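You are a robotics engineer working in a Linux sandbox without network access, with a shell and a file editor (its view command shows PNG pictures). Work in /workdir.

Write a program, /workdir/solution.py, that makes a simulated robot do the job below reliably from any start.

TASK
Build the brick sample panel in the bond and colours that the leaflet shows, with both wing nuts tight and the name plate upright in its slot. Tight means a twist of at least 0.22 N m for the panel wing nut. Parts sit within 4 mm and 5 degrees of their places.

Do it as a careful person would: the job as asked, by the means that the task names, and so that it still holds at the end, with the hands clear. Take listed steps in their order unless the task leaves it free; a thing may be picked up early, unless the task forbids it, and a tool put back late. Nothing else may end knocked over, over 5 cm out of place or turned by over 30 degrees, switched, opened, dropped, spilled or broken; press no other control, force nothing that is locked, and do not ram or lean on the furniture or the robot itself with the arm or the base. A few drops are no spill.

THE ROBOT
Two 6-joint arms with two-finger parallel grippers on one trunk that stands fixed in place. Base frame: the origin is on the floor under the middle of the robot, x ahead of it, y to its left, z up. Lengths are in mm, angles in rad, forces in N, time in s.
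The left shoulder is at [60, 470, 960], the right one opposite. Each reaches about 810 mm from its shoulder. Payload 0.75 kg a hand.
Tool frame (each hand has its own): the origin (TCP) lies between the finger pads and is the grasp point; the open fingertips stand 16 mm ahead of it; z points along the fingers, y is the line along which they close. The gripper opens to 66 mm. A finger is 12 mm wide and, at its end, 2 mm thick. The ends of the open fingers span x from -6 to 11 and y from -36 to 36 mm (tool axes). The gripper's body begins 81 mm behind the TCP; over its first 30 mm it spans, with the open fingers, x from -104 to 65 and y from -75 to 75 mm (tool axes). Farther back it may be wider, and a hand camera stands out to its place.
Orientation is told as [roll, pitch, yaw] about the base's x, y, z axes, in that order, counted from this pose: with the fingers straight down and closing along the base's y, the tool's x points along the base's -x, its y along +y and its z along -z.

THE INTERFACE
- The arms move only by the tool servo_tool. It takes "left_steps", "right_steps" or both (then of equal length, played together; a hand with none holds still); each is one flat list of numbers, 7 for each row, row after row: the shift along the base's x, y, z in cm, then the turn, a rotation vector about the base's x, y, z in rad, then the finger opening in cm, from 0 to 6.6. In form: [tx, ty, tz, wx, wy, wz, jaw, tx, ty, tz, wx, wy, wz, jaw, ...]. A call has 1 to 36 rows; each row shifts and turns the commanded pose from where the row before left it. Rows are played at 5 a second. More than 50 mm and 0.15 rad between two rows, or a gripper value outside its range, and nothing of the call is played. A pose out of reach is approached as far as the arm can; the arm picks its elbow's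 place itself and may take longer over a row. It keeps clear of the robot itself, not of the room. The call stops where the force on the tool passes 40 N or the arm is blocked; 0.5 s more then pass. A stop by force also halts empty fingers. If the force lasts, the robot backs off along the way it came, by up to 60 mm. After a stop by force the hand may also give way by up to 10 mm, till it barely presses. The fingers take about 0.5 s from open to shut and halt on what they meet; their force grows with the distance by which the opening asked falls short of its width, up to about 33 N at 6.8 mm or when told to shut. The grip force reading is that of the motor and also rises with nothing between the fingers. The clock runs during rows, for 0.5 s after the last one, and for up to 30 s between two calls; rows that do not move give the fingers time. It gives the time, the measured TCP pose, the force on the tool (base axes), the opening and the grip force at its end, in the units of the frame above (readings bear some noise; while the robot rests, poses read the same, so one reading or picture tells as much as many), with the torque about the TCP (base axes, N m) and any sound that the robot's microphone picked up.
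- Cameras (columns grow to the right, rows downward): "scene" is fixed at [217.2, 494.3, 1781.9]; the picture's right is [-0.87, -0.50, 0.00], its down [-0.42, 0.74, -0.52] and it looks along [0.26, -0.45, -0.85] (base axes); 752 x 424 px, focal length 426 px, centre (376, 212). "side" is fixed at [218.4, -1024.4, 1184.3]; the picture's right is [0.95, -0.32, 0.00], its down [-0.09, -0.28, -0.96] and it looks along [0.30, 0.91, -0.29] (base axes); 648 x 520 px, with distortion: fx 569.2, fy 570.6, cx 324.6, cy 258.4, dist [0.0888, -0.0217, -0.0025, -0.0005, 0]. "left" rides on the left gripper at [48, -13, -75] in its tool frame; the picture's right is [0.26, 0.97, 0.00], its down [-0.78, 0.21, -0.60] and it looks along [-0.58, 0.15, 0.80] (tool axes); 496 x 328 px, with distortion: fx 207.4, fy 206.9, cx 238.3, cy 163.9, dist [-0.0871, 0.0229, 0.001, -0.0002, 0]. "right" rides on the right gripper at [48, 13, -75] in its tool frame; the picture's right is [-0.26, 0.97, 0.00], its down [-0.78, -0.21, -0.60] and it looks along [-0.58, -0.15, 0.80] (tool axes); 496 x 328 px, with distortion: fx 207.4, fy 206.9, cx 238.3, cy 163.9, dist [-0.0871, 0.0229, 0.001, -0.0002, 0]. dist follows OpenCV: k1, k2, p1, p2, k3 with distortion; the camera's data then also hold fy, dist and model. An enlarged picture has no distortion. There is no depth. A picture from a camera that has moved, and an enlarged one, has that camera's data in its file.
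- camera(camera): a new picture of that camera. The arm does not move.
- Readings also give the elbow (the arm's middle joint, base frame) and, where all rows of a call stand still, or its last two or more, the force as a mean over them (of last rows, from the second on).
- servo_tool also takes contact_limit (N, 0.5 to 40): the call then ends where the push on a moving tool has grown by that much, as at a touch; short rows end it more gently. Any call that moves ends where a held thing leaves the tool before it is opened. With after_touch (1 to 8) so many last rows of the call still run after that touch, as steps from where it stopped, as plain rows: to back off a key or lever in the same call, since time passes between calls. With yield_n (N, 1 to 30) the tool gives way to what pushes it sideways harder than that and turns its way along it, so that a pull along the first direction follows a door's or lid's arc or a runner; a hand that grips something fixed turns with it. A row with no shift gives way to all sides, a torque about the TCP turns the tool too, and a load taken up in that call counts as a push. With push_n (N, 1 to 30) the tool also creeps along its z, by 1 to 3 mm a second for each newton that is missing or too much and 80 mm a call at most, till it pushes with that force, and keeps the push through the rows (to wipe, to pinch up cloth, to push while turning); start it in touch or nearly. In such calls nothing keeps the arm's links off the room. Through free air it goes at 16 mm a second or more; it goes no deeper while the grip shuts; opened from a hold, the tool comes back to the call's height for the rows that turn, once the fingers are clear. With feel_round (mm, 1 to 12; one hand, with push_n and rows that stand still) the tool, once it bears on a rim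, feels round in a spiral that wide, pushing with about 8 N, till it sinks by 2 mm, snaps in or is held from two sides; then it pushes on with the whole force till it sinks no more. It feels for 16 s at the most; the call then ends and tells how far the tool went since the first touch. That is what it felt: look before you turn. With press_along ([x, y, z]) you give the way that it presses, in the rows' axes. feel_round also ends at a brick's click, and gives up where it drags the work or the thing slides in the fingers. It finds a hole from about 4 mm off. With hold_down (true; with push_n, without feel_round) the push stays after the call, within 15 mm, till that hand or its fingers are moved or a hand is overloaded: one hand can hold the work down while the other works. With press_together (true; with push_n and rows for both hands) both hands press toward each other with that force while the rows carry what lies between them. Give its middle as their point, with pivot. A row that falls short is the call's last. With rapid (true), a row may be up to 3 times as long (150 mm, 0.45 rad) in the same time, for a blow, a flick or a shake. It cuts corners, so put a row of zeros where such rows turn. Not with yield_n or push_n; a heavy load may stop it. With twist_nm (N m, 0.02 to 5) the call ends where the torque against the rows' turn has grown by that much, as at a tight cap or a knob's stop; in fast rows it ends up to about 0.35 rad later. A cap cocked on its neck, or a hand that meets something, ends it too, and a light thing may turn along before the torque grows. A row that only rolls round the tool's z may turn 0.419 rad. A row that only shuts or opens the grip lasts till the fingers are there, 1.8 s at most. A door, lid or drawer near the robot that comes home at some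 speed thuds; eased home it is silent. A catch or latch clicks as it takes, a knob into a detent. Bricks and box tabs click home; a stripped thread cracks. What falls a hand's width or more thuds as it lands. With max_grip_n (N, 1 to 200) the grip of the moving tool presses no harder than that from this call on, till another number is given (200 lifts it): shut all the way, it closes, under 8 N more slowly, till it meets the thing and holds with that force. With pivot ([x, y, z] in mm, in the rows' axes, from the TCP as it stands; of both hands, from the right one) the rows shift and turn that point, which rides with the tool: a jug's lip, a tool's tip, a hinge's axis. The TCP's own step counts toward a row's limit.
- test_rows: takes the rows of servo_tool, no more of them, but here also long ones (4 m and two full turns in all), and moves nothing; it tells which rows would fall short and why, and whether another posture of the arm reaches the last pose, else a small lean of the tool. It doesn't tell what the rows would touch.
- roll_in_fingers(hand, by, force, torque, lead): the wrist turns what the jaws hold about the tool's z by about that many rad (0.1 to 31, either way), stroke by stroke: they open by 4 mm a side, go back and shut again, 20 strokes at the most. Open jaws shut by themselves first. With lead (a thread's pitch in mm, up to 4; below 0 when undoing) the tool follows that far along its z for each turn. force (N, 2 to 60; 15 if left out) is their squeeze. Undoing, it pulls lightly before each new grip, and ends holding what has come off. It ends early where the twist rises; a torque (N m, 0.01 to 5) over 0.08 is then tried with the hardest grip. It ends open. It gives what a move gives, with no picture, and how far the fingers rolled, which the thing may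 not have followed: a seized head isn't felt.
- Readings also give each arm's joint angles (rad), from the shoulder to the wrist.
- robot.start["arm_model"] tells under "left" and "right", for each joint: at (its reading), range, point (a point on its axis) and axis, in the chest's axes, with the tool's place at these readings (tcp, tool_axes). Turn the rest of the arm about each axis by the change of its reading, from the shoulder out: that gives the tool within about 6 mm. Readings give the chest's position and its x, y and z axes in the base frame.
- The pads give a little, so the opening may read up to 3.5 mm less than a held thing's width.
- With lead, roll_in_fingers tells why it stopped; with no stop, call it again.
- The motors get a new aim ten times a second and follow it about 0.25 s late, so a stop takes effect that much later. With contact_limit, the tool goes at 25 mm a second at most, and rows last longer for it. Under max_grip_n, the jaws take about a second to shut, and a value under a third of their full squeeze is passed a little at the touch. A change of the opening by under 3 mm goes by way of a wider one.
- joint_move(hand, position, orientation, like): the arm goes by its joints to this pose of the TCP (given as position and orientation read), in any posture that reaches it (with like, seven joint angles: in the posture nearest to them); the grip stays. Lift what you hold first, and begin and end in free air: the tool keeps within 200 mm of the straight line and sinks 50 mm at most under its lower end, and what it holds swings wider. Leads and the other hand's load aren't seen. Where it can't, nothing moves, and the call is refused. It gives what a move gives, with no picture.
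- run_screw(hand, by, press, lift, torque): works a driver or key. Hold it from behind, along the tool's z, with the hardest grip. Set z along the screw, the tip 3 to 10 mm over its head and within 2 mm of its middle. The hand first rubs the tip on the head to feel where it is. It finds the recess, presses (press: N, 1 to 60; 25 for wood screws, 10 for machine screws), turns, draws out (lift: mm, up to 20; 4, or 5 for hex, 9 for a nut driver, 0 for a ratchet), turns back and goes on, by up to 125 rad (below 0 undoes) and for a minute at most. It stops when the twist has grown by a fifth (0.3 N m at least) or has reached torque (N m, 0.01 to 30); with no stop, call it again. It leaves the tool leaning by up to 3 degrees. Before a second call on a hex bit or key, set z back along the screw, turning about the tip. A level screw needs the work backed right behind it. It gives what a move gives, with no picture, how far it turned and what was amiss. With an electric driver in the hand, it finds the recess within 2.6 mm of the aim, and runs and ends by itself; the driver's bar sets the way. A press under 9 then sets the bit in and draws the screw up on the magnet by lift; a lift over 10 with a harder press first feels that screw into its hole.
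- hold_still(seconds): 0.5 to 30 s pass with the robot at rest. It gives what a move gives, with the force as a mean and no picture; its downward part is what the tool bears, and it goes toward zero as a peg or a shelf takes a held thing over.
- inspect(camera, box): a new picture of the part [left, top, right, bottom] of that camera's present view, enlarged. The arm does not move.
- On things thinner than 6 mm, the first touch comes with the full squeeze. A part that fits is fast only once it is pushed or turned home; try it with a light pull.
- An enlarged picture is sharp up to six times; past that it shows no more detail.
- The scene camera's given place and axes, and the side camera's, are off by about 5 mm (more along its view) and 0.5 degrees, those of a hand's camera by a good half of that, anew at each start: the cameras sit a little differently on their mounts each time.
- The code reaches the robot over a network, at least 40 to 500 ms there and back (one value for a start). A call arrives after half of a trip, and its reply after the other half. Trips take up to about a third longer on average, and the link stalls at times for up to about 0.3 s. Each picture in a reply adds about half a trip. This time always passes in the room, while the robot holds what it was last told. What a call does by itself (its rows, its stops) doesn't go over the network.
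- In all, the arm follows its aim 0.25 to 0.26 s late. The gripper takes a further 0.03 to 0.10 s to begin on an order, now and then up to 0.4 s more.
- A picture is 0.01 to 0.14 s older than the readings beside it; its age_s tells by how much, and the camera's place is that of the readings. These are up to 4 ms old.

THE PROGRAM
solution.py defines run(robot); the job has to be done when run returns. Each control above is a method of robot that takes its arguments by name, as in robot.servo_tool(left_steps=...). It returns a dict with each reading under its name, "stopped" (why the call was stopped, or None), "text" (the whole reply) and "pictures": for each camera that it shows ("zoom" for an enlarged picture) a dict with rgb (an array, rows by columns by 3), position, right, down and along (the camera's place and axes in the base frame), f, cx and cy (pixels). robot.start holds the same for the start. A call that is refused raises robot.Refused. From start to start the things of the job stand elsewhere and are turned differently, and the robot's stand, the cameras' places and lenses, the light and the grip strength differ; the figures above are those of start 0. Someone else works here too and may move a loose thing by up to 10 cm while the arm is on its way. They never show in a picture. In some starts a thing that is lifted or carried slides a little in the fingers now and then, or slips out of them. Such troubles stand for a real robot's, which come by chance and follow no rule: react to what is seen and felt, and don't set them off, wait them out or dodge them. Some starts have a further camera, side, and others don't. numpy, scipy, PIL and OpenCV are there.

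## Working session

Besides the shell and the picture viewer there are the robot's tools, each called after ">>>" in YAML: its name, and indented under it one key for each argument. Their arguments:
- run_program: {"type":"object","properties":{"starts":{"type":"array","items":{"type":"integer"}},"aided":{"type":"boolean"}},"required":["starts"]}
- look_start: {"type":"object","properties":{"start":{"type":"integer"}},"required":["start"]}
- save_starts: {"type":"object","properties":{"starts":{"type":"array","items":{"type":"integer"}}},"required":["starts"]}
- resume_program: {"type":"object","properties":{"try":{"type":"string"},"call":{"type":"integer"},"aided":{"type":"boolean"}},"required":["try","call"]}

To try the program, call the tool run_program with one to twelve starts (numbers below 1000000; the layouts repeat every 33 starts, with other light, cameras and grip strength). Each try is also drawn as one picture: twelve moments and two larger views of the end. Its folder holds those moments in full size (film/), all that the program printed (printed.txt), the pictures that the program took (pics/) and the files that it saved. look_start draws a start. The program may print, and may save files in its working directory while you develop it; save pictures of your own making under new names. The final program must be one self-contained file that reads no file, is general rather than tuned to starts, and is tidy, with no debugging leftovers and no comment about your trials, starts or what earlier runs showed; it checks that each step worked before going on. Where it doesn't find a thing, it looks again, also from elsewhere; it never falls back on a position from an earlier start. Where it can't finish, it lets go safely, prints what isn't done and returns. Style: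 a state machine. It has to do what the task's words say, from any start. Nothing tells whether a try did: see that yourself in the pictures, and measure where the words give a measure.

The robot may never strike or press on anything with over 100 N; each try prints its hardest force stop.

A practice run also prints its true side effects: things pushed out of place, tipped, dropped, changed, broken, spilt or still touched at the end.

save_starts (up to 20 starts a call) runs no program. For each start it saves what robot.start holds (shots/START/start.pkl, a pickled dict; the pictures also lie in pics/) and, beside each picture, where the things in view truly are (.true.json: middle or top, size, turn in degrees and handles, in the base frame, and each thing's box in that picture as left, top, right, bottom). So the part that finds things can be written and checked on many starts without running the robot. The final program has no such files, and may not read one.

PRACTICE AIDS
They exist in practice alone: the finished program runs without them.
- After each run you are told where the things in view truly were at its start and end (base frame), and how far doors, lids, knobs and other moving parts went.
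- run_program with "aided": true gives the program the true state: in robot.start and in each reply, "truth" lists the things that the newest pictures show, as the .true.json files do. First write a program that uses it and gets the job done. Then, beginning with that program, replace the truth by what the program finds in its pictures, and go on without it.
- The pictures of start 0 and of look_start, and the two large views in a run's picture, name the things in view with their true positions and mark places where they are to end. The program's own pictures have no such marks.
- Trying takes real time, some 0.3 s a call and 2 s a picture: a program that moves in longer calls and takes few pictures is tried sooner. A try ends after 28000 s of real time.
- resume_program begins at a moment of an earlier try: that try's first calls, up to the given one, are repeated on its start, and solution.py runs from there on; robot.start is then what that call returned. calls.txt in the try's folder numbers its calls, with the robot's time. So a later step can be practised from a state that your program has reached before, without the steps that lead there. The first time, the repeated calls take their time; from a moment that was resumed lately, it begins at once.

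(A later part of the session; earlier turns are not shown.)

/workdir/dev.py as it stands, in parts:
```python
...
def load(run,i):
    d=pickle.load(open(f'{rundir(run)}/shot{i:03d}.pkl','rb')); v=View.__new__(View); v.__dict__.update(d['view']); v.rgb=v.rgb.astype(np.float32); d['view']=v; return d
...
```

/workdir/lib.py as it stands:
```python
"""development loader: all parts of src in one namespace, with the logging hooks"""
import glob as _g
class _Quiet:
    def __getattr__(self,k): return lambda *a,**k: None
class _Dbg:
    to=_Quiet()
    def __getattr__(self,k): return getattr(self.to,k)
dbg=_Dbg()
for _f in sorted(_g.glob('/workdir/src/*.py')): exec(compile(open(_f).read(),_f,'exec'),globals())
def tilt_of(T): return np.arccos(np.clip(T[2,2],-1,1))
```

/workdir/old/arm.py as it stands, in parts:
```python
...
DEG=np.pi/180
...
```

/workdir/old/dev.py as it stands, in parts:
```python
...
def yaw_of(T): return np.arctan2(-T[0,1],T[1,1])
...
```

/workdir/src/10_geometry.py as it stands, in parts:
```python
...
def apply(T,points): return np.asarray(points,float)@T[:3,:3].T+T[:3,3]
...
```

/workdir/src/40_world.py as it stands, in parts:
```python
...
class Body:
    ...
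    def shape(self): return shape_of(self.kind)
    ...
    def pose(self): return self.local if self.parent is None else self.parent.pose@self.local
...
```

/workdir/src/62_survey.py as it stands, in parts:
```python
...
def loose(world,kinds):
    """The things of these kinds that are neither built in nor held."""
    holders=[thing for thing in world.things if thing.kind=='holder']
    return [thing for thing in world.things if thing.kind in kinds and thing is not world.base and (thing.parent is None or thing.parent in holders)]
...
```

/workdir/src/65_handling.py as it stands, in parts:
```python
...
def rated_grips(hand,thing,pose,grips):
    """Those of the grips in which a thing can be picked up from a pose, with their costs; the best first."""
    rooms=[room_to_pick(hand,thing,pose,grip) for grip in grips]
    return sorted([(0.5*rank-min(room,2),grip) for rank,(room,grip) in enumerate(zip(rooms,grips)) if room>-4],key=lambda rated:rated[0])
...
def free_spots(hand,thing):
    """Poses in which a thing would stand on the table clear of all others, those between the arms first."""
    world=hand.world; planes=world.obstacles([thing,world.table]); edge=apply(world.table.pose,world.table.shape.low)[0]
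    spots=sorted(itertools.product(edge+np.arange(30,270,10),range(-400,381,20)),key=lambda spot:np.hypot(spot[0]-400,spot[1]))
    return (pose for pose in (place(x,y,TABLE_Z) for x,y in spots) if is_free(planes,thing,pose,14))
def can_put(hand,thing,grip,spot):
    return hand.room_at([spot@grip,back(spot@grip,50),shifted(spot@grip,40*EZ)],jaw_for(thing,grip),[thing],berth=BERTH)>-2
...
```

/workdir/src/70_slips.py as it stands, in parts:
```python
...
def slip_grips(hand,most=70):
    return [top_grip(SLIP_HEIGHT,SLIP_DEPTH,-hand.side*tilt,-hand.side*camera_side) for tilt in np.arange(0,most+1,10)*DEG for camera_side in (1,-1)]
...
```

```bash
cd /workdir && cat src/50_hand.py
```

```text
# An arm with its gripper
ARM_DOUBT=DEG*np.r_[1.1,0.7,0.9,2.5,1.6,3.5,0.03,0.08,0.3,0.4,0.4,0.25,0.25,0.25]
POSTURE_DOUBT=DEG*np.array([0.07,0.09,0.11,0.2,0.2,0.25])
OPEN,SHOULDER_LIFTS=66.,11.9
DROOP=np.array([0,0.0029,0.0011,0.01,0.008,0.008])
SAG=np.array([0,0.006,0.005,0.025,0.012,0.02])
STICKING=np.array([0.0021,0.002,0.0015,0.0025,0.004,0.002])
STICKING_PER_NM=np.array([0,0.0018,0.0013,0.005,0.002,0])
JOINT_MARGIN=np.array([0,0.03,0.09,0.1,0.1,0.1])
LEVERS,TURN_COSTS=np.array([700,700,500,250,280,200]),np.array([600,600,450,270,270,250])
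LIMBS=np.vstack([np.linspace([1,0,0],[0,1,0],5)[2:],np.linspace([0,1,0],[0,0,1],9)[1:]])
def room_between(balls,others):
    """The least distance between two sets of balls."""
    squares=(balls[:,:3]**2).sum(1)[:,None]+(others[:,:3]**2).sum(1)-2*balls[:,:3]@others[:,:3].T
    return (np.sqrt(np.abs(squares))-balls[:,3:]-others[:,3]).min()

class Hand:
    """Moves are given as true tool poses; the joints' errors and their friction are allowed for here."""
    def __init__(self,world,name):
        self.world,self.name,self.side=world,name,SIDE[name]
        self.stand=Body(world,'stand',np.eye(4),doubt_of(1,0.08)); self.stand.offset=frame(p=shoulder(self.side))
        self.slot=world.reserve(np.r_[ARM_DOUBT,POSTURE_DOUBT])
        self.camera=Body(world,'camera',camera_mount(self.side),doubt_of(2.7,0.28),self)
        self.fingers=[Body(world,'finger '+sign,np.eye(4),None,self) for sign in '-+']; self.body=Body(world,'gripper',np.eye(4),None,self)
        self.load,self.jaw,self.aim,self.seen_at=0.,OPEN,self.q,self.q
        self.lag=np.tile([0.,1.,1.,1.],(6,1)); self.lag_cov=np.tile(np.diag([0.002,0.2,0.3,0.2])**2,(6,1,1)); self.known=None
    def reading(self,key): return self.world.readings[self.name+'_'+key]
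    @property
    def q(self): return np.delete(np.array(self.reading('joint angles'),float),2)
    @property
    def wrist(self): return 1 if self.reading('joint angles')[5]>0 else -1
    @property
    def gap(self): return self.reading('finger_gap')
    @property
    def held(self): return next((thing for thing in self.world.things if thing.parent is self),None)
    def free(self): return self.held is None and abs(self.gap-self.jaw)<1
    def error_terms(self,q):
        """The joints' errors are offsets, give under load, play and a part that changes with the posture."""
        torque=gravity(self.side,q,self.load)
        return np.hstack([np.eye(6),np.diag(torque-[0,7.5,3.8,0,0,0])[:,1:],np.diag(np.tanh(torque/0.05))[:,3:],np.eye(6)])
    def pose_at(self,q):
        return self.stand.pose@shifted(chain(self.side,q+self.error_terms(q)@self.world.mean[self.slot])[0],-shoulder(self.side))
    @property
    def pose(self):
        key=(self.world.readings['time'],self.load,self.world.mean[self.stand.slot.start:self.slot.stop].tobytes())
        if self.known is None or self.known[0]!=key: self.known=key,self.pose_at(self.q)
        return self.known[1]
    def jacobian(self):
        terms=self.error_terms(self.q); _,directions,points=chain(self.side,self.q+terms@self.world.mean[self.slot])
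        J=self.stand.jacobian(); J[:,self.slot]=np.hstack([np.cross(points,directions),directions]).T@terms
        return J
    def drift(self):
        """Lets the part of the errors that changes with the posture fade after a move."""
        moved=np.abs(self.q-self.seen_at).max(); keep=np.exp(-moved/0.3); self.seen_at=self.q
        self.world.forget(slice(self.slot.stop-6,self.slot.stop),keep,np.sqrt(POSTURE_DOUBT**2*(1-keep**2)+(0.04*DEG)**2*(moved>0)))
    def parts(self):
        for finger,k in zip(self.fingers,(-1,1)): finger.offset=frame(p=k*self.gap/2*EY)
        points=chain(self.side,self.q)[2]
        limbs=[Body(self.world,'limb',frame(axes(b-a,np.cross(b-a,EZ)+1e-6*EY),a)) for a,b in (points[1:3],points[2:4])]
        return self.fingers+[self.body]+limbs
    def joints_for(self,T):
        """The joint readings at which the tool is truly at T, or None if it cannot get there."""
        nominal=shifted(inverse(self.stand.pose)@T,shoulder(self.side)); exact=joint_angles(self.side,nominal,self.wrist)
        if np.isnan(exact).any(): return None
        q=exact-self.error_terms(exact)@self.world.mean[self.slot]; q=exact-self.error_terms(q)@self.world.mean[self.slot]
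        return q if self.allows(q) else None
    def allows(self,q,margin=0): return (q>JOINT_LOW[self.wrist]+margin).all() and (q<JOINT_HIGH[self.wrist]-margin).all()
    def filling(self,gap=None,bare=False):
        """A function from the joint readings to balls (x, y, z, radius) that fill the arm and, unless bare, what it holds."""
        held=None if bare else self.held; gap=self.gap if held is not None else self.jaw if gap is None else gap
        own=[self.body.shape.balls]+[finger.shape.balls+[0,k*gap/2,0,0] for finger,k in zip(self.fingers,(-1,1))]
        if held is not None: own.append(np.column_stack([apply(held.local,held.shape.balls[:,:3]),held.shape.balls[:,3]]))
        own=np.vstack(own); radii=np.r_[own[:,3],np.full(len(LIMBS),35)]; errors=self.error_terms(self.q)@self.world.mean[self.slot]
        def balls(q):
            T,_,points=chain(self.side,q+errors)
            return np.column_stack([np.vstack([apply(T,own[:,:3]),LIMBS@points[1:4]]),radii]).astype(np.float32)
        return balls
    def clearance(self,gap=None,ignore=(),alone=False,berth=0.):
        """A function from the joint readings to the room around the arm; alone leaves out the other arm and what is held."""
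        planes,balls=self.world.obstacles([self.held,*ignore],berth),self.filling(gap,alone); other=self.other.filling()(self.other.q)
        normals,offsets=planes[:,:,:3].transpose(1,0,2).reshape(-1,3),planes[:,:,3].T.reshape(-1,1)
        def room(q):
            own=balls(q); outside=(normals@own[:,:3].T+offsets).reshape(MOST_PLANES,-1,len(own)).max(0)
            return min((outside-own[:,3]).min(),np.inf if alone else room_between(own,other))
        return room
    def room_at(self,poses,gap,ignore=(),margin=1.,berth=0.):
        """The least room around the bare arm at these tool poses; -inf if one is not well within reach."""
        qs=[]
        for T in poses:
            q=self.joints_for(T)
            if q is None or not self.allows(q,margin*JOINT_MARGIN) or qs and np.abs(q-qs[-1]).max()>2: return -np.inf
            qs.append(q)
        return min(map(self.clearance(gap,ignore,True,berth),qs))
    @property
    def other(self): return self.world.hands['right' if self.side>0 else 'left']
    def lag_terms(self,q):
        """What makes a joint trail its aim: an offset, the arm's weight, the load and the friction."""
        own,loaded=gravity(self.side,q,0),gravity(self.side,q,self.load)
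        return np.column_stack([np.ones(6),-DROOP*own,-SAG*(loaded-own),STICKING+STICKING_PER_NM*np.abs(loaded)])
    def friction(self,q):
        """How far each joint's aim must lead it: a part that holds the weight and a part for the direction."""
        terms=self.lag_terms(q)*self.lag; return terms[:,:3].sum(1),terms[:,3]
    def without_shoulder(self,q,wanted,levers):
        """Joint readings, with the shoulder as in q, that bring the held thing near a pose; its turns count with these levers."""
        weights=np.r_[1,1,1,levers]
        for _ in range(3):
            T,directions,points=chain(self.side,q); T=T@self.held.local
            J=(np.hstack([np.cross(directions,T[:3,3]-points),directions])*weights).T*[1,0,1,1,1,1]
            q=q+np.linalg.lstsq(J,difference(T,wanted)*weights,rcond=None)[0]
        return np.clip(q,JOINT_LOW[self.wrist],JOINT_HIGH[self.wrist])
    def overloaded(self,q,margin=0.): return self.held is not None and gravity(self.side,q,self.load)[1]>SHOULDER_LIFTS-margin
    def liftable(self,qs):
        """Far out with a heavy load the shoulder holds but does not lift; the other joints make up for a little of that."""
        last=self.q
        for q in qs:
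            if 0<last[1]-q[1]<0.08 and self.overloaded(last):
                q=self.without_shoulder(np.r_[q[0],last[1],q[2:]],chain(self.side,q)[0]@self.held.local,(120,120,120))
            last=q
            yield q
    def aims(self,qs):
        """The aims that take the joints through these readings against their friction, and the joints' last directions."""
        aims,last,direction=[],self.q,None
        for q in qs:
            hold,stick=self.friction(q)
            if direction is None: direction=np.clip((self.aim-last-hold)/stick,-0.5,0.5)
            moving=np.abs(q-last)>0.0012; direction=np.where(moving,np.sign(q-last),direction)
            if not aims: aims.append(last+hold+0.8*direction*stick)
            last=np.where(moving,q,last); aims.append(last+hold+direction*stick)
        return aims,direction
    def rows(self,aims,jaws):
        rows,A=[],chain(self.side,self.aim)[0]
        for aim,jaw in zip(aims,jaws):
            B=chain(self.side,aim)[0]; d=difference(A,B); count=int(max(1,np.ceil(norm(d[:3])/49.5),np.ceil(norm(d[3:])/0.149))); A=B
            rows+=[[float(v) for v in np.r_[d[:3]/10/count,d[3:]/count,np.clip(jaw,0,OPEN)/10]]]*count
        return rows
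    def send(self,aims,jaws,**options):
        """Plays aims; returns why the robot stopped or fell short, or None."""
        rows=self.rows(aims,jaws); self.aim,self.jaw=aims[-1],jaws[-1]
        for first in range(0,len(rows),36):
            reply=self.world.call('servo_tool',**{self.name+'_steps':sum(rows[first:first+36],[])},**options)
            why=reply['stopped'] or next((key for key in reply if 'out of reach' in key),None)
            if why:
                self.take_over(); self.other.take_over()
                return why
        return None
    def play(self,qs,jaw=None,touch=False,landing=False,**options):
        """Takes the joints through these readings; unless the tool is to touch something, the result teaches the friction."""
        start=self.q; aims,direction=self.aims(qs if landing else list(self.liftable(qs))); jaws=np.broadcast_to(self.jaw if jaw is None else jaw,len(qs))
        why=self.send(aims,np.r_[self.jaw if np.ndim(jaw) else jaws[0],jaws],**options)
        dbg.played(self,start,qs,direction,touch,why)
        if why and 'force' in why and not touch: raise Trouble(f'the {self.name} hand has met something')
        if not why and not touch: self.learn_friction(start,direction)
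        return why
    def learn_friction(self,start,direction):
        terms=self.lag_terms(self.q); terms[:,3]*=direction; miss=self.aim-self.q-(terms*self.lag).sum(1)
        self.lag_cov+=np.diag([0.0004+0.001*min(1,np.abs(self.q-start).max()),0.005,0.01,0.01])**2
        for j in np.nonzero(np.abs(direction)==1)[0]:
            if abs(self.q[j]-start[j])>0.001 or miss[j]*direction[j]>0:
                P=self.lag_cov[j]; gain=P@terms[j]/(terms[j]@P@terms[j]+0.002**2)
                self.lag[j]+=gain*np.clip(miss[j],-0.012,0.012); self.lag_cov[j]=P-np.outer(gain,terms[j]@P)
    def path(self,poses,step=30,turn=0.12):
        """Joint readings along straight lines through these poses."""
        qs,A=[self.q],self.pose
        for B in poses:
            for T in between(A,B,step,turn):
                q=self.joints_for(T)
                if q is None or np.abs(q-qs[-1]).max()>1.5: raise Trouble(f'the {self.name} hand cannot reach a pose')
                qs+=list(np.linspace(qs[-1],q,int(np.abs(q-qs[-1]).max()/0.2)+2)[1:])
            A=B
        return qs[1:]
    def move(self,*poses,step=30,turn=0.12,**options): return self.play(self.path(poses,step,turn),**options)
    def sweep(self,corners,step):
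        """Rows along straight lines in joint space, with a soft start and end."""
        marks=[0.]
        for a,b in zip(corners,corners[1:]):
            shift,turn=2*norm(difference(chain(self.side,0.75*a+0.25*b)[0],chain(self.side,0.25*a+0.75*b)[0]).reshape(2,3))
            marks.append(marks[-1]+max(np.abs(b-a).max()/0.17,shift/step,turn/0.135,1e-3))
        t=np.cumsum(np.r_[0.5,np.ones(int(marks[-1])),0.5]); t*=marks[-1]/t[-1]
        return list(np.column_stack([np.interp(t,marks,angles) for angles in np.array(corners).T]))
    def waypoints(self,start,goal):
        """Postures beside both ends, and then along the direct way with the tool raised, drawn back or moved toward its home."""
        for q,x,y,z,size in itertools.product((start,goal),(-1,0),(-1,0,1),(0,1),(45,120)):
            if x or y or z: yield self.joints_for(shifted(self.pose_at(q),size*np.array([x,y,z])))
        random=np.random.default_rng(1)
        while True:
            T=self.pose_at(start+(goal-start)*np.clip(random.uniform(-0.4,1.4),0,1)); size=25+330*random.random()**2
            shift=random.uniform([-0.9,-0.6,-0.2],[0.3,0.6,1])*size+random.choice([0,0,random.random()])*(home(self)-T)[:3,3]
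            yield self.joints_for(shifted(T,shift) if random.random()<0.85 else back(T,size))
    def route(self,goal,gap=None,ignore=()):
        """The corners of a short clear way to these joint readings, or None. Near its ends it may be as tight as they are."""
        room=self.clearance(gap,ignore); ends=[(chain(self.side,q)[0][:3,3],room(q)) for q in (self.q,goal)]
        def spare(q):
            here=chain(self.side,q)[0][:3,3]
            return room(q)-min(22,*(tight-2+0.15*math.dist(here,tip) for tip,tight in ends))
        def clear(a,b):
            length,unseen=np.abs(b-a)@LEVERS,[(0.,1.)]
            for low,high in unseen:
                if (high-low)*length>10:
                    middle=(low+high)/2; left=spare(a+(b-a)*middle); sure=(left+2)/length
                    if left<0: return False
                    unseen+=[(low,middle-sure),(middle+sure,high)]
            return True
        if clear(self.q,goal): return [self.q,goal]
        nodes,checked,waypoints=[self.q,goal],{(0,1):False},self.waypoints(self.q,goal)
        for count in (60,200):
            nodes+=[q for q in itertools.islice(waypoints,count) if q is not None and spare(q)>0]
            costs=cdist(nodes*TURN_COSTS[None],nodes*TURN_COSTS[None])+60
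            for leg in (leg for leg in checked if not checked[leg]): costs[leg]=costs[leg[::-1]]=0
            for _ in range(5*count):
                before,way=dijkstra(costs,indices=1,return_predecessors=True)[1],[0]
                if before[0]<0: break
                while way[-1]!=1: way.append(before[way[-1]])
                for leg in zip(way,way[1:]):
                    if leg not in checked: checked[leg]=clear(nodes[leg[0]],nodes[leg[1]])
                    if not checked[leg]:
                        costs[leg]=costs[leg[::-1]]=0; break
                else: return [nodes[number] for number in way]
        return None
    def travel(self,T,jaw=None,step=45,ignore=()):
        """Goes to a pose by a clear way; if there is none, the other hand, unless it holds something, goes home first."""
        goal=self.joints_for(T)
        if goal is None: raise Trouble(f'the {self.name} hand cannot reach a pose')
        corners=self.route(goal,jaw,ignore)
        if corners is None and self.other.held is None and not at_home(self.other):
            self.other.follow(self.other.route(self.other.joints_for(home(self.other))),None,step); corners=self.route(goal,jaw,ignore)
        self.follow(corners,jaw,step)
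    def follow(self,corners,jaw,step):
        if corners is None: raise Trouble(f'the {self.name} hand finds no clear way')
        why=self.play(self.sweep(corners,step),jaw)
        if why: raise Trouble(why)
        if self.load>0.1: self.come_to_rest()
        elif norm(self.pose[:3,3]-self.pose_at(corners[-1])[:3,3])>9: dbg.say('RESYNC',self.name); self.take_over(); self.play(corners[-1:])
    def come_to_rest(self):
        for _ in range(5):
            before=self.pose[:3,3]; self.world.call('hold_still',seconds=0.5)
            if norm(self.pose[:3,3]-before)<1: return
    def settle(self,target,points=((0,0,0),),tolerance=1.,tries=4):
        """Corrects the tool till these points of its frame lie within tolerance of where the target pose has them."""
        for _ in range(tries):
            if (np.abs(apply(self.pose,points)-apply(target,points))<=tolerance).all(): return True
            self.move(target)
        return (np.abs(apply(self.pose,points)-apply(target,points))<=tolerance).all()
    def grip(self,jaw,rows=1,**options): return self.send([self.aim]*rows,[jaw]*rows,**options)
    def take_over(self):
        """Makes the robot's commanded pose known, by a joint move to the aims that hold the tool where it is."""
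        self.aim=self.q+self.friction(self.q)[0]; T=chain(self.side,self.aim)[0]; angles=Rotation.from_matrix(T[:3,:3]@DOWN).as_euler('xyz')
        try: self.world.call('joint_move',hand=self.name,position=T[:3,3].tolist(),orientation=angles.tolist(),like=np.insert(self.aim,2,0).tolist())
        except self.world.robot.Refused: self.aim=self.q
```

```bash
cd /workdir && cat > t36.py <<'E'
from dev import *
w=pickle.load(open('runs/056_start106/state0199.pkl','rb'))
for t in w.things: print(t.kind,t.pose[:3,3],round(yaw_of(t.pose)/DEG,1),getattr(t.parent,'kind',None))
print('edge',apply(w.table.pose,w.table.shape.low),apply(w.table.pose,w.table.shape.high))
L,R=w.hands['left'],w.hands['right']
th=loose(w,['half red'])[0]
sp=list(itertools.islice(free_spots(L,th),80)); print(len(sp),[tuple(s[:2,3].round()) for s in sp[:80]])
for c,g in rated_grips(L,th,th.pose,slip_grips(L)):
    print(round(c,1),g[:3,2],[can_put(L,th,g,s)*1 for s in sp[:30]])
E
OMP_NUM_THREADS=1 python3 t36.py 2>&1 | sed 's/np.float64//g;s/np.int64//g'; ./ov 056_start103 | grep -vE "landed|STATE fetch|MARK" | cut -c1-220
```

```text
platform [0. 0. 0.] -0.0 None
table [620.57  -5.15 739.18] 0.5 base
leaflet [ 650.36 -297.82  740.72] -3.5 None
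rail [620.42  -5.31 806.81] 0.5 base
full red [435.23 341.17 739.98] -3.1 None
full brown [ 859.25 -475.4   740.01] 0.6 None
full buff [620.67  -4.03 816.66] 0.6 base
half red [619.51 148.68 816.93] 0.5 base
holder [637.12 328.71 739.93] 1.1 None
plate [637.19 329.15 744.72] 1.3 holder
nut [569.29 456.52 739.95] -12.6 None
half red [539.83 308.1  740.01] 2.0 None
base [620.57  -5.15 739.18] 0.5 None
rail [519.01   5.83 739.65] 0.3 None
full brown [619.59  97.03 753.65] 0.4 base
rail [408.75   0.47 739.6 ] 0.1 None
full brown [341.99 362.32 739.91] 9.2 None
rail [623.16  -2.4  741.76] 0.4 None
half buff [ 541.13 -310.86  739.72] 1.5 None
half buff [559.02 309.91 739.89] 0.7 None
full brown [ 620.26 -106.45  753.84] 0.6 base
nut [ 533.17 -416.6   740.05] -6.1 None
edge [ 300.19 -557.8   713.15] [840.99 546.7  740.09]
80 [((370.0), (0.0)), ((370.0), (-20.0)), ((370.0), (20.0)), ((360.0), (0.0)), ((360.0), (-20.0)), ((360.0), (20.0)), ((350.0), (0.0)), ((370.0), (-40.0)), ((370.0), (40.0)), ((450.0), (0.0)), ((350.0), (-20.0)), ((350.0), (20.0)), ((450.0), (-20.0)), ((450.0), (20.0)), ((360.0), (-40.0)), ((360.0), (40.0)), ((340.0), (0.0)), ((460.0), (0.0)), ((340.0), (-20.0)), ((340.0), (20.0)), ((460.0), (-20.0)), ((460.0), (20.0)), ((350.0), (-40.0)), ((350.0), (40.0)), ((450.0), (-40.0)), ((450.0), (40.0)), ((370.0), (-60.0)), ((370.0), (60.0)), ((330.0), (0.0)), ((470.0), (0.0)), ((340.0), (-40.0)), ((340.0), (40.0)), ((360.0), (-60.0)), ((360.0), (60.0)), ((460.0), (-40.0)), ((460.0), (40.0)), ((330.0), (-20.0)), ((330.0), (20.0)), ((470.0), (-20.0)), ((470.0), (20.0)), ((350.0), (-60.0)), ((350.0), (60.0)), ((450.0), (-60.0)), ((450.0), (60.0)), ((480.0), (0.0)), ((330.0), (-40.0)), ((330.0), (40.0)), ((470.0), (-40.0)), ((470.0), (40.0)), ((480.0), (-20.0)), ((480.0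), (20.0)), ((340.0), (-60.0)), ((340.0), (60.0)), ((460.0), (-60.0)), ((460.0), (60.0)), ((370.0), (-80.0)), ((370.0), (80.0)), ((360.0), (-80.0)), ((360.0), (80.0)), ((480.0), (-40.0)), ((480.0), (40.0)), ((330.0), (-60.0)), ((330.0), (60.0)), ((470.0), (-60.0)), ((470.0), (60.0)), ((350.0), (-80.0)), ((350.0), (80.0)), ((450.0), (-80.0)), ((450.0), (80.0)), ((340.0), (-80.0)), ((340.0), (80.0)), ((460.0), (-80.0)), ((460.0), (80.0)), ((480.0), (-60.0)), ((480.0), (60.0)), ((370.0), (-100.0)), ((370.0), (100.0)), ((330.0), (-80.0)), ((330.0), (80.0)), ((470.0), (-80.0))]
52:#16 78s missing {}
57:#16 78s pick full brown left [417.5 296.5 740.0] z [0.0 -0.5 -0.9] skew 0.0
83:#46 122s TROUBLE ne 17, in run
94:lib.Trouble: the full brown slip does not go into the channel
96:#46 122s STATE recover the full brown slip 1 of course 1
97:#48 131s TEXT ['stopped in row 25 (left hand): the force on the tool passed its limit at 40 N (the readings are from after the stop); the commanded pose is now the measured one']
116:#67 153s rel [0.1 -0.1 0.3] [-0.1 -0.7 0.3] 0.84
122:#67 153s pick full brown right [464.8 -443.2 740.0] z [0.0 0.3 -0.9] skew 0.0
149:#95 196s rel [-0.5 0.8 0.8] [0.0 -0.2 0.1] 0.75
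152:#95 196s STATE review the rail on course 1
154:#96 196s review 0.8 0.58
157:#96 196s pick rail left [397.5 -51.5 740.1] z [0.0 -0.5 -0.9] skew 0.0
204:#159 287s TROUBLE 0_job.py", line 17, in run
216:lib.Trouble: a hole of the rail does not go on its rod
218:#159 287s STATE recover the rail on course 1
253:#199 346s rel [0.8 0.0 -0.1] [-0.2 -0.7 -0.0] 0.68
259:#199 346s pick half red left [590.1 248.3 740.0] z [0.0 -0.2 -1.0] skew 0.0
283:#222 379s rel [1.0 0.1 0.0] [0.0 -0.3 0.2] 0.79
289:#222 379s pick full buff right [396.8 -406.7 740.0] z [0.0 0.6 -0.8] skew 0.0
315:#249 422s rel [0.6 -0.9 -0.0] [0.1 -0.1 0.2] 0.61
322:#249 422s pick half red left [752.2 234.6 739.7] z [0.2 -0.8 -0.6] skew 11.84
331:#259 451s TROUBLE h
338:    giver,thing,grip=way_to_bring(hand.world,things,any_grips); pick(giver,thing,grip)
340:  File "/workdir/src/65_handling.py", line 72, in pick
343:lib.Trouble: the half red has left the fingers
345:#259 451s STATE recover the half red slip 3 of course 2
356:#266 464s missing {}
362:#266 464s pick half red left [749.2 245.2 740.0] z [0.0 -0.8 -0.5] skew 0.43
376:#289 525s pick half red right [406.8 1.0 740.0] z [0.0 0.0 -1.0] skew 0.0
385:#297 539s TEXT ['stopped in row 5 (right hand): the held thing left the tool; the commanded pose is now the measured one']
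386:#299 540s TROUBLE                                                                  ~~~~~^^
394:    pick(hand,thing,grip)
396:  File "/workdir/src/65_handling.py", line 72, in pick
399:lib.Trouble: the half red has left the fingers
401:#299 540s STATE recover the half red slip 3 of course 2
411:#306 551s missing {}
416:#306 551s pick half red right [409.6 2.6 740.0] z [0.0 0.2 -1.0] skew 0.0
442:#336 606s rel [0.7 0.1 -0.7] [-0.1 -0.1 -0.1] 0.73
445:#336 606s STATE review the rail on course 2
447:#337 606s review 0.66 0.69 0.75
450:#337 606s pick rail left [453.2 -89.7 740.1] z [0.0 -0.5 -0.9] skew 0.0
490:#390 677s rel [0.0 -0.0 0.5] [-0.1 -1.2 -0.0] 0.57
496:#390 677s pick full brown left [506.4 340.8 740.1] z [0.0 -0.5 -0.9] skew 0.0
519:#415 715s rel [0.2 -0.3 0.1] [-0.0 -0.4 0.0] 0.82
525:#415 715s pick full brown right [519.4 -413.5 740.1] z [0.0 0.5 -0.9] skew 0.0
550:#441 753s rel [0.1 0.4 -0.4] [-0.1 -0.6 -0.2] 0.74
553:#441 753s STATE review the rail on course 3
556:#442 753s review 0.76 0.8
559:#442 753s pick rail left [514.9 -41.3 740.2] z [0.0 -0.6 -0.8] skew 0.0
601:#498 829s rel [0.2 -0.0 -0.2] [0.2 -0.8 -0.0] 0.71
607:#498 829s pick half buff right [580.2 -384.2 739.8] z [0.0 0.0 -1.0] skew 0.0
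621:#519 864s pick half buff left [396.4 0.1 740.0] z [0.0 -0.6 -0.8] skew 0.0
645:#542 897s rel [0.7 -0.3 0.3] [0.0 -0.6 0.1] 0.61
651:#542 897s pick full red left [465.3 325.6 740.3] z [0.0 0.0 -1.0] skew 0.0
665:#561 924s pick full red right [397.4 -0.5 740.0] z [0.0 0.8 -0.6] skew 0.0
666:#563 929s RELOCATED 2 [33.4 33.2 35.5 32.3 31.5 30.9 30.0 29.8 28.0 26.9 26.5 25.3 25.2 22.6 23.5 21.9 22.4 20.8 20.4 19.8 19.1 18.5 17.4 17.7 15.9 17.0 15.0 16.6 12.8 15.5 11.6 13.4 10.
675:#571 938s TROUBLE                                                                  ~~~~~^^
683:    pick(hand,thing,grip)
685:  File "/workdir/src/65_handling.py", line 72, in pick
688:lib.Trouble: the full red has left the fingers
690:#571 938s STATE recover the full red slip 2 of course 4
698:#578 950s missing {}
703:#578 950s pick full red right [398.5 1.3 740.0] z [0.0 0.8 -0.6] skew 0.0
727:#603 1000s rel [1.0 -1.2 0.2] [-0.1 -0.5 -0.0] 0.73
733:#603 1000s pick half buff right [648.8 -395.4 739.1] z [0.0 0.5 -0.9] skew 0.0
759:#634 1044s rel [0.7 0.1 -0.3] [-0.1 -0.4 0.1] 0.67
762:#634 1044s STATE review the rail on course 4
764:#635 1044s review 0.58 0.67 0.62
770:#639 1055s pick DRAW right 120 30.0
772:#643 1060s RELOCATED 1 [45.9 49.0 44.6 38.3 18.9 -8.4 -6.6 -7.3 -9.1 -28.2 -28.0 -27.4 -28.5 -29.2 -26.5 -24.2 -22.7 -23.6 -25.1 -22.4 -18.5 -8.4 -9.0 -9.7 -10.3]
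777:#644 1067s pick rail left [472.8 -88.5 740.1] z [0.0 -0.5 -0.9] skew 0.0
824:#706 1149s rel [0.2 -0.1 0.1] [0.0 -1.1 -0.0] 0.76
828:#706 1149s pick plate left [689.4 275.2 744.8] z [0.2 -0.5 -0.9] skew 10.0
872:#753 1216s rel [0.5 -0.5 0.5] [-0.3 2.1 -0.4] 0.52
876:#753 1216s pick nut right [653.8 -493.4 739.6] z [0.7 0.0 -0.7] skew 0.0
967:#840 1502s TEXT ['stopped in row 15 (right hand): the torque grew by the amount asked; the commanded pose is now the measured one']
984:#853 1526s pick nut left [573.3 351.2 740.0] z [0.7 0.0 -0.7] skew 0.0
1015:#887 1587s TEXT ['stopped in row 8 (left hand): the held thing left the tool; the commanded pose is now the measured one']
1080:#942 1810s TEXT ['stopped in row 14 (left hand): the torque grew by the amount asked; the commanded pose is now the measured one']
1095:#954 1829s STATE finish []
```

```bash
cd /workdir && sed -n 1,136p runs/056_start106/log.txt | cut -c1-200
```

```text
#0 0s STATE start the full brown slip 1 of course 1
#0 0s look 0 left q0.69 n30 x1.9 hand[0.0 0.0 0.0][0.0 0.0 0.0]
#1 1s look 1 right q0.84 n30 x1.7 hand[0.0 0.0 0.0][0.0 0.0 0.0]
#2 2s STATE survey the full brown slip 1 of course 1
#8 10s look 2 scene q0.62 n7 x1.0
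#8 10s doubtful
#8 10s found leaflet [647.8 -305.4 740.0] -3.56 25.09
#8 10s found rail [353.7 -1.4 740.0] -0.18 29.47
#8 10s found rail [490.5 -317.1 740.0] -86.6 4.38
#8 10s found rail [618.6 -10.1 740.0] 0.27 2.75
#8 10s found full brown [336.8 351.5 740.0] 8.16 21.57
#8 10s found full red [429.1 329.6 740.0] -3.05 12.31
#8 10s size full red 12.29 4.7 0.41
#8 10s found full brown [857.2 -484.0 740.0] 0.87 8.9
#8 10s found full brown [852.9 89.7 740.0] 0.45 6.62
#8 10s found full brown [850.0 448.2 740.0] 0.81 6.37
#8 10s found half buff [335.9 -462.0 740.0] 0.9 6.19
#8 10s size half buff 6.17 8.16 0.43
#8 10s RESIZED full buff [335.1 -410.5 740.0]
#8 10s found half red [589.7 293.3 740.0] -5.27 5.38
#8 10s size half red 5.4 0.02 0.22
#8 10s found half red [691.2 543.4 740.0] -36.96 3.44
#8 10s size half red 4.42 4.66 0.42
#8 10s found plate [630.3 317.0 740.0] 1.01 5.53
#8 10s found nut [563.2 444.6 740.0] -13.75 5.66
#8 10s look 3 scene q0.52 n618 x0.7
#10 46s look 4 left q0.59 n205 x1.2 hand[-4.0 -2.3 2.3][-0.5 0.8 -0.6]
#10 46s size full red 22.69 11.22 0.7
#10 46s size half red 0.14 -2.66 0.05
#10 46s doubtful ('half red', '0.03', 'table')
#10 46s found half red [531.6 296.7 740.0] 1.33 5.46
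#10 46s size half red 5.55 5.08 0.77
#10 46s look 5 left q0.78 n12 x0.2 hand[-0.0 -0.0 -0.0][-0.0 0.0 0.0]
#12 79s look 6 left q0.42 n245 x2.1 hand[3.9 5.3 0.3][0.6 -0.5 0.1]
#12 79s size full red 3.05 2.71 0.8
#12 79s size half red 7.01 4.5 0.38
#12 79s size half red 9.29 6.62 0.44
#12 79s doubtful ('rail', '0.06', 'table') ('full brown', '0.19', 'brown')
#12 79s found base [616.9 -12.3 740.0] 0.18 39.0
#12 79s found rail [515.3 -1.6 740.0] 0.05 27.92
#12 79s found full brown [481.9 349.4 740.0] -1.84 19.89
#12 79s found half buff [580.1 -333.6 740.0] -0.09 2.64
#12 79s size half buff 2.7 2.8 0.41
#12 79s look 7 left q0.58 n297 x0.5 hand[0.0 0.5 0.4][-0.0 -0.0 -0.0]
#14 114s look 8 right q0.59 n337 x2.9 hand[-4.2 0.8 3.3][4.6 3.0 -0.5]
#14 114s doubtful ('full brown', '0.13', 'grey')
#14 114s found rail [404.0 -5.5 740.0] -0.48 35.94
#14 114s found half buff [429.9 53.4 740.0] -0.63 2.88
#14 114s size half buff 3.0 6.13 0.43
#14 114s RESIZED full buff [429.0 -6.6 740.0]
#14 114s found half buff [479.1 -30.2 740.0] -0.44 2.7
#14 114s size half buff 3.17 6.24 0.38
#14 114s RESIZED full buff [479.2 -30.4 740.0]
#14 114s look 9 right q0.56 n126 x0.2 hand[0.2 0.0 0.0][0.0 0.0 0.0]
#16 148s look 10 right q0.54 n326 x1.9 hand[0.0 -0.7 -0.1][0.4 0.0 -0.7]
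#16 148s size full red 9.81 4.35 0.51
#16 148s size full buff 10.96 4.82 0.42
#16 148s size half buff 0.0 0.0 0.22
#16 148s size full buff -0.18 -1.19 0.13
#16 148s size full buff 0.41 0.2 0.26
#16 148s doubtful ('half buff', '0.14', 'buff') ('full buff', '0.06', 'table') ('full buff', '0.24', 'table')
#16 148s found nut [524.3 -421.8 740.0] -9.49 6.82
#16 148s look 11 right q0.61 n38 x0.1 hand[-0.0 0.0 0.0][-0.0 -0.0 0.0]
#18 172s look 12 right q0.51 n355 x1.5 hand[0.5 -1.1 -0.5][-0.3 -0.0 -0.1]
#18 172s size half buff 4.07 1.26 0.26
#18 172s doubtful
#18 172s found half buff [536.3 -314.4 740.0] 0.9 4.7
#18 172s size half buff 4.7 2.78 0.32
#18 172s look 13 right q0.48 n22 x0.0 hand[0.0 0.0 -0.0][0.0 0.0 -0.0]
#18 172s missing {}
#18 172s STATE choose the full brown slip 1 of course 1
#18 172s STATE fetch the full brown slip 1 of course 1
#18 172s left lean 14.0
#18 172s right lean inf
#18 172s pick full brown left [342.1 359.0 740.0] z [0.0 -0.2 -1.0] skew 0.0
#20 184s look 14 left q0.61 n142 x2.0 hand[-1.5 -0.3 0.3][0.1 0.4 -0.2]
#20 184s located full brown [6.6]
#20 184s confirm 0.66 brown
#20 184s seen full brown est [342.7 359.9 768.5] yaw 7.5 tilt 0.0 | true [345 360 768] 7.0 0
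#22 186s look 15 left q0.66 n131 x0.7 hand[0.1 -0.3 0.2][-0.0 0.1 -0.0]
#24 189s miss [-2.9 -0.2 -1.5]
#25 190s shut left [339.6 366.3 796.1] q [0.26 0.20 2.35 0.29 0.53 1.71] F [0.1 -0.2 -0.2] M [0.09 -0.01 -0.01] gap 19.6 32.8
#26 192s TROUBLE                                                                ~~~~~^^
  File "/workdir/src/80_job.py", line 44, in fetch
    self.step.fetch()
    ~~~~~~~~~~~~~~~^^
  File "/workdir/src/70_slips.py", line 55, in fetch
    self.part=fetch(self.hand,things,grips,slip_grips)
              ~~~~~^^^^^^^^^^^^^^^^^^^^^^^^^^^^^^^^^^^
  File "/workdir/src/65_handling.py", line 126, in fetch
    pick(hand,thing,grip)
    ~~~~^^^^^^^^^^^^^^^^^
  File "/workdir/src/65_handling.py", line 72, in pick
    if has_lost(hand): raise Trouble(f'the {thing.kind} has left the fingers')
                       ^^^^^^^^^^^^^^^^^^^^^^^^^^^^^^^^^^^^^^^^^^^^^^^^^^^^^^^
lib.Trouble: the full brown has left the fingers

#26 192s STATE recover the full brown slip 1 of course 1
#27 194s STATE survey the full brown slip 1 of course 1
#33 204s look 16 scene q0.50 n710 x2.6
#33 204s size full red 12.6 5.27 0.43
#33 204s size full buff 9.05 5.39 0.38
#33 204s size half red 8.4 4.31 0.36
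#33 204s size half red 2.19 1.19 0.3
#33 204s size half buff 3.08 2.42 0.34
#33 204s size half buff 0.56 0.04 0.23
#33 204s doubtful ('rail', '0.23', None) ('nut', '0.25', 'brown') ('half buff', '0.19', 'table') ('half buff', '0.23', 'grey')
#33 204s found full brown [340.5 358.6 740.0] 9.17 22.74
#33 204s look 17 scene q0.75 n54 x0.1
#35 240s look 18 left q0.73 n243 x1.2 hand[0.4 -0.2 -0.3][-0.1 -0.0 -0.0]
#35 240s size full red 22.81 11.08 0.69
#35 240s size half red 4.47 4.21 0.63
#35 240s doubtful
#37 265s look 19 left q0.63 n302 x1.5 hand[-0.1 -0.7 0.2][-0.1 0.0 -0.0]
#37 265s size full red 18.38 10.1 0.79
#37 265s size half red 9.02 5.72 0.45
#37 265s size half red 10.78 7.73 0.52
#37 265s doubtful ('full brown', '0.09', 'table')
#37 265s found half buff [557.1 303.8 740.0] 0.61 3.55
#37 265s size half buff 3.65 2.2 0.35
#37 265s look 20 left q0.53 n14 x0.3 hand[-0.0 0.0 -0.0][-0.0 -0.0 0.0]
#39 289s look 21 right q0.60 n380 x1.6 hand[-0.9 1.0 -1.0][-0.0 0.1 0.3]
#39 289s doubtful
#41 311s look 22 right q0.59 n296 x1.1 hand[0.0 -0.2 0.3][0.1 0.0 -0.3]
#41 311s size full red 9.37 4.56 0.52
#41 311s size full buff 10.99 4.53 0.4
#41 311s size half buff 1.9 1.71 0.38
#41 311s doubtful
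#41 311s found full brown [415.0 -413.9 740.0] -7.79 10.21
#41 311s found nut [526.0 -421.3 740.0] -3.7 5.82
#41 311s look 23 right q0.51 n81 x0.3 hand[-0.1 -0.0 -0.2][-0.0 -0.0 0.0]
#41 311s missing {}
#41 311s STATE choose the full brown slip 1 of course 1
#41 311s STATE fetch the full brown slip 1 of course 1
#41 311s left lean 14.0
#41 311s right lean inf
```

```bash
cd /workdir && cat src/62_survey.py src/35_search.py; cat show.py t32.py
```

```text
# Finding the things of the job, at the start and whenever one is not where it was
STOCK=collections.Counter(('base','leaflet','plate','nut','nut')+('rail',)*len(COURSES)+sum(COURSES,()))
LOOKOUTS=(('left',440,350),('left',620,290),('right',560,-120),('right',440,-370),('right',600,-370),('left',460,50))
Find=collections.namedtuple('Find','score model kind pose')
def missing(world): return STOCK-collections.Counter(thing.kind for thing in world.things)
def family(kind): return kind.split()[0]
def hue_due(kind): return dict(base='grey',leaflet='grey',rail='grey',plate='yellow',nut='yellow').get(family(kind),kind.split()[-1])
def resting_poses(kind,fallen):
    """The poses in which a thing may rest on the table, as at the base frame's origin."""
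    high=shape_of(kind).high; most=0.6 if kind in ('base','leaflet') else np.pi/2
    rests=[np.eye(4)]*(kind!='plate')+[frame(ry(np.pi/2),high[0]*EZ)]*(fallen and family(kind) in ('full','half','plate'))
    return [place(0,0,TABLE_Z,yaw)@rest for rest in rests for yaw in np.linspace(-most,most,int(2*most*high[1]/4.5)+1,endpoint=False)]
def within(thing,point,axes=slice(3)):
    at=apply(inverse(thing.pose),point); return ((at>thing.shape.low)&(at<thing.shape.high))[axes].all()
def has_room(world,shape,pose):
    """Whether a model in this pose would be on the table and hardly reach into the known things."""
    middle,spared=apply(pose,shape.middle),[thing for thing in world.things if thing.kind in ('table','holder')]
    if not within(world.table,pose[:3,3],slice(2)): return False
    if not len(shape.balls): return True
    if any(within(thing,middle) for thing in world.things if thing not in spared): return False
    planes=world.obstacles(spared); outside=(planes[:,:,:3]@apply(pose,shape.balls[:,:3]).T+planes[:,:,3:]).max(1)
    return (shape.balls[:,3]-outside).max()<6
def spot(world,name,view,fallen):
    """Searches a picture for the things that are missing, the large ones first, and adds those that it shows."""
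    eye=world.cameras[name].pose; grid=apply(world.table.pose,np.mgrid[-360:260:20,-600:601:20,0:1].reshape(3,-1).T)
    grid=grid[view.inside(view.project(eye,grid))&((grid-eye[:3,3])@eye[:3,2]>0),:2]; found=[]
    if len(grid)<20: return
    search=Search(view,eye,grid.min(0),grid.max(0))
    def rate(model,pose):
        scene=world.scene()+[(shape_of(model),pose)]
        hue=hue_of(view,eye,scene,len(scene)-1) if has_room(world,*scene[-1]) else None
        kind=next((kind for kind in missing(world) if family(kind)==family(model) and hue_due(kind)==hue),None)
        if kind is None: return Find(0,model,None,pose)
        scene[-1]=shape_of(kind if ' ' in kind else model),pose
        score,match,pose=agreement(view,eye,scene,len(scene)-1,lying(2,120/shape_of(model).high[1],pose))
        return Find(score*(match>0.3),model,kind,pose)
    def wanted(model): return family(model) in map(family,missing(world)) and resting_poses(model,fallen)
    for models in (['base'],['leaflet'],['rail'],['full buff','half buff'],['plate in holder'],['plate'],['nut']):
        finds=[rate(model,pose) for model in filter(wanted,models) for pose in search.candidates(shape_of(model),resting_poses(model,fallen),80)]
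        while finds:=sorted((find for find in finds if find.score>2 and wanted(find.model)),key=lambda find:find.score):
            find=finds.pop(); find=rate(find.model,find.pose)
            if find.score<=2 or finds and find.score<0.9*finds[-1].score: finds.append(find); continue
            find=max((rate(find.model,slid) for slid in slides(find.pose,min(100,0.6*shape_of(find.model).high[1]))),key=lambda find:find.score)
            if find.score>2:
                found+=take_in(world,find,name,view); dbg.say('found',find.kind,find.pose[:3,3],yaw_of(find.pose)/DEG,find.score)
                resize(world,name,view,found[-1])
    if found: world.learn(name,view,found)
def slides(pose,reach):
    """A pose, and others up to reach from it along the thing's length, where only its ends tell them apart."""
    return [pose@place(0,y,0) for y in sorted(np.arange(-(reach//6),reach//6+1)*6,key=abs)]
def resize(world,name,view,thing):
    """Takes a slip to be of the other size if a picture speaks clearly for that, and tells whether it does."""
    size,_,colour=thing.kind.partition(' '); other=('half ' if size=='full' else 'full ')+colour
    if other not in STOCK: return False
    number,scene=world.things.index(thing),world.scene()
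    def rate(kind,pose):
        scene[number]=shape_of(kind),pose
        return agreement(view,world.cameras[name].pose,scene,number,lying(2,1.5,pose))
    (own,_,_),(score,match,pose)=(max((rate(kind,pose) for pose in slides(thing.pose,60)),key=lambda rated:rated[0]) for kind in (thing.kind,other))
    dbg.say('size',thing.kind,own,score,match)
    if score<max(own,0)+1.5 or match<0.35: return False
    thing.kind,thing.match=other,match; thing.put(pose,lying(3,1.5,pose)); dbg.say('RESIZED',other,pose[:3,3])
    return True
def take_in(world,find,name,view):
    _,model,kind,pose=find
    if model=='plate in holder':
        world.things=[thing for thing in world.things if thing.kind!='holder']
        holder=world.add_seen(model,pose,name,view); holder.kind='holder'
        return [holder,world.add(kind,frame(p=HOLDER_FLOOR*EZ),doubt_of((0.4,0.7,0.2),(0.1,2,0.4)),holder)]
    thing=world.add_seen(kind,pose,name,view)
    if kind=='base': world.base=thing; world.table.parent,world.table.offset=thing,np.eye(4)
    return [thing]
def loose(world,kinds):
    """The things of these kinds that are neither built in nor held."""
    holders=[thing for thing in world.things if thing.kind=='holder']
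    return [thing for thing in world.things if thing.kind in kinds and thing is not world.base and (thing.parent is None or thing.parent in holders)]
def review(world,name,view,fallen):
    """Learns from a picture and searches it for the things that are missing or that it does not bear out."""
    least=0.25 if name=='scene' else 0.38
    if world.learn(name,view,least_quality=least)<least and name!='scene' and world.base is not None: return
    seen=[thing for thing in loose(world,STOCK) if thing.match is not None]
    doubtful=[thing for thing in seen if not resize(world,name,view,thing) and thing.match<0.27]
    hues=[hue_of(view,world.cameras[name].pose,world.scene(),world.things.index(thing)) for thing in doubtful]
    dbg.say('doubtful',*[(thing.kind,f'{thing.match:.2f}',hue) for thing,hue in zip(doubtful,hues)])
    world.things=[thing for thing in world.things if thing not in doubtful]
    if missing(world): spot(world,name,view,fallen)
    for thing,hue in zip(doubtful,hues):
        if hue in (None,'grey',hue_due(thing.kind)) and missing(world)[thing.kind]: world.things.append(thing)
def survey(world):
    """Looks over the table with the scene camera, and with the hands' cameras at the start and while something is missing."""
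    first=world.base is None
    for name in ('right','left'): world.hands[name].travel(parked(world.hands[name]),0)
    review(world,'scene',world.mosaic(list(itertools.product((310,830),(-570,530),(TABLE_Z,TABLE_Z+60))),1.3),not first)
    for number,(name,x,y) in enumerate(LOOKOUTS):
        if first and number<4 or missing(world):
            hand=world.hands[name]; points=[[x+dx,y+dy,TABLE_Z+30] for dx in (-130,0,130) for dy in (-130,0,130)]
            hand.travel(viewpoint(hand,points,[min(x-110,420),0.9*y,1150],[],4),0); review(world,name,world.picture(name),not first)
    dbg.say('missing',dict(missing(world)))
    if world.base is None: raise Trouble("the panel's base is not found")
# Searching a picture for a thing that rests somewhere on the table
GRID,TILE,LEVEL=2.5,130,4.
HUES=dict(table=(0,-0.01),buff=(0.03,0.07),brown=(0.15,0.02),red=(0.62,0.12),grey=(-0.09,-0.16),yellow=(0.08,0.3))
class Search:
    """Tries models at all points of a grid between the corners low and high, by the picture's edges as they lie on level planes."""
    def __init__(self,view,eye,low,high):
        self.view,self.eye,self.low=view,eye,np.array(low,float); self.count=((np.array(high)-low)/GRID).astype(int)
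        self.edges,self.evidence=functools.cache(self.edges),functools.lru_cache(100)(self.evidence)
    def edges(self,level):
        """The merit and the direction of the edges on one plane, and where the picture covers it."""
        x,y=np.mgrid[-40:self.count[0]+40:0.5,-40:self.count[1]+40:0.5]*GRID+self.low[:,None,None]
        pixels=self.view.project(self.eye,np.dstack([x,y,np.full_like(x,level*LEVEL)]))
        shades=cv2.GaussianBlur(tints(self.view.sample(pixels))*np.float32([1,1.3,1.3]),(0,0),0.9)
        gx,gy=np.gradient(shades,axis=(0,1)); tensor=((gx+1j*gy)[::2,::2]**2).sum(-1); strength=np.abs(tensor)
        return strength/(strength+0.03**2),np.angle(tensor),self.view.inside(pixels[::2,::2],2)
    def evidence(self,level,direction):
        merit,angle,covered=self.edges(level)
        return np.pad((merit*np.maximum(0,np.cos(angle-direction*np.pi/12))**4-0.2)*covered,100).astype(np.float32)
    def template(self,shape,pose):
        """The visible edge pieces of a model: their planes, doubled directions, offsets in grid steps and weights."""
        sight=pose[:3,3]-self.eye[:3,3]; eye=frame(axes(sight,EX+0.1*EY),self.eye[:3,3]); lens=blank_view(round(norm(sight)/1.3,-1))
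        pieces=Pieces(lens,eye,[(shape,pose)],[0],16+shape.high[1]/20); level=np.rint(pieces.points[:,2]/LEVEL)
        rays=[np.column_stack([pieces.middle+k*pieces.half,np.ones(len(pieces))])@eye[:3,:3].T for k in (-1,1)]
        a,b=(eye[:2,3]+ray[:,:2]/ray[:,2:]*(level[:,None]*LEVEL-eye[2,3]) for ray in rays)
        direction=np.rint(np.arctan2(*(b-a).T)*-24/np.pi)%24; edges=shape.edges[pieces.edge]
        used=(pieces.points[:,2]<TABLE_Z+60)|(edges[:,2]==edges[:,5])
        return np.column_stack([level,direction,np.rint(((a+b)/2-pose[:2,3])/GRID)])[used].astype(int).tolist(),pieces.weight[used]
    def candidates(self,shape,poses,count):
        """The count best places of a model that may rest in these poses, each given as at the base frame's origin."""
        best,which=np.full(self.count,-np.inf,np.float32),np.zeros(self.count,int)
        spans=[np.linspace(0,n,-(-n//TILE)+1).astype(int) for n in self.count]
        for (x0,x1),(y0,y1) in itertools.product(*(zip(ends,ends[1:]) for ends in spans)):
            for number,pose in enumerate(poses):
                score=np.zeros((x1-x0,y1-y0),np.float32)
                for (level,direction,dx,dy),weight in zip(*self.template(shape,self.placed(pose,(x0+x1)/2,(y0+y1)/2))):
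                    cv2.scaleAdd(self.evidence(level,direction)[x0+dx+140:x1+dx+140,y0+dy+140:y1+dy+140],weight,score,score)
                which[x0:x1,y0:y1][score>best[x0:x1,y0:y1]]=number; best[x0:x1,y0:y1]=np.maximum(score,best[x0:x1,y0:y1])
        peaks=np.argwhere(best==cv2.dilate(best,np.ones((7,7)))); peaks=peaks[np.argsort(-best[tuple(peaks.T)])[:count]]
        return [self.placed(poses[which[x,y]],x,y) for x,y in peaks]
    def placed(self,pose,x,y): return shifted(pose,np.r_[self.low+np.array([x,y])*GRID,0])

@functools.lru_cache(4)
def blank_view(f): return View(dict(rgb=np.zeros((600,600,1)),f=f,cx=300,cy=300,along=EZ,down=EY,position=np.zeros(3)))
def hue_of(view,eye,scene,number):
    """The name of the hue by which a thing's main paint differs from the table round it; None if too little of either shows."""
    shape,T=scene[number]; random=np.random.default_rng(0); hues=[]
    own=apply(T,random.uniform(shape.low,shape.high,(400,3))); around=np.r_[T[:2,3],TABLE_Z]+random.normal(0,(70,110,0),(400,3))
    for points,wanted in ((own,shape.paints[0]),(around,PAINT['table'])):
        pixels=view.project(eye,points); _,paint,owner,_=cast(scene,eye[:3,3],points-eye[:3,3])
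        colours=view.sample(pixels[(paint==wanted)&view.inside(pixels)&((owner==number%len(scene))|(points is around))])
        if len(colours)<12: return None
        clear=colours[colours.max(1)<250]; hues.append(np.median(tints(clear if len(clear)>12 else colours)[:,1:],0))
    return min(HUES,key=lambda name:norm(hues[0]-hues[1]-HUES[name]))
"""show.py run idx cols scale [flags: e edges, b black, g gain, f flip hand pictures] [out]"""
import sys
from dev import *
from mont import mont
a=sys.argv; fl=a[5] if len(a)>5 else ''
N=len(glob.glob(rundir(a[1])+"/shot*.pkl")); idx=range(N) if a[2]=="all" else eval(a[2]); ims=[]
for i in idx:
    c=load(a[1],i); v=c['view']; im=draw(v,c['eye'],[(shape_of(k),T) for k,T in c['scene']],float(a[4])*(1 if c['cam'] in SIDE else 496/v.size[0]),'e' in fl,min(2.5,130/v.rgb.mean()) if 'g' in fl else 1,'b' in fl)
    if c['cam'] in SIDE and c['eye'][2,1]>0.3: im=im[::-1,::-1].copy()
    cv2.putText(im,f"{i} {c['cam']} {c['tag']}",(3,14),0,0.5,(0,255,255),1); ims.append(im[:int(340*float(a[4]))] if 0 else im)
mont(ims,a[6] if len(a)>6 else 'v/a.png',int(a[3]))
"""survey replay on logged pictures"""
import os; os.environ['OMP_NUM_THREADS']='1'
from replay import *
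import multiprocessing as mp
def one(run):
    out=[]
    class Q:
        def say(s,*a):
            if a[0] in ('found','RESIZED','REOPENED') or a[0]=='doubtful' and len(a)>1: out.append(' '.join(str(f1(x,0) if isinstance(x,np.ndarray) else round(x,1+(abs(x)<1)) if isinstance(x,float) else x) for x in a))
        def __getattr__(s,k): return lambda *a,**k:None
    dbg.to=Q(); text=open(rundir(run)+'/log.txt').read().split(' missing ')[0]; ids=[int(x) for x in re.findall(r' look (\d+) ',text)]
    first=[load(run,i) for i in range(3)]; r=R0(); r.start=dict(first[0]['r'],pictures={c['cam']:pic(c['view']) for c in first}); w=World(r); prev=0; t0=time.time()
    for i in ids:
        c=load(run,i); w.readings=dict(c['r'],time=i); name=c['cam']
        for h in w.hands.values(): h.jaw=h.gap if h.gap>0.5 else 0
        if i<2: w.learn(name,c['view'],w.hands[name].fingers); continue
        if c['n']==prev: continue
        prev=c['n']; out.append(f'-- {i} {name}'); review(w,name,c['view'],False)
    out.append(f'missing {dict(missing(w))} {time.time()-t0:.0f}s'); pickle.dump([(t.kind,t.pose) for t in w.things],open(f'/tmp/sv_{run}.pkl','wb'))
    return run,out
if __name__=='__main__':
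    for run,out in mp.Pool(2).imap(one,sys.argv[1:] or RUNS): print('=====',run); print(' | '.join(out).replace('| --','\n--'),flush=True)
```

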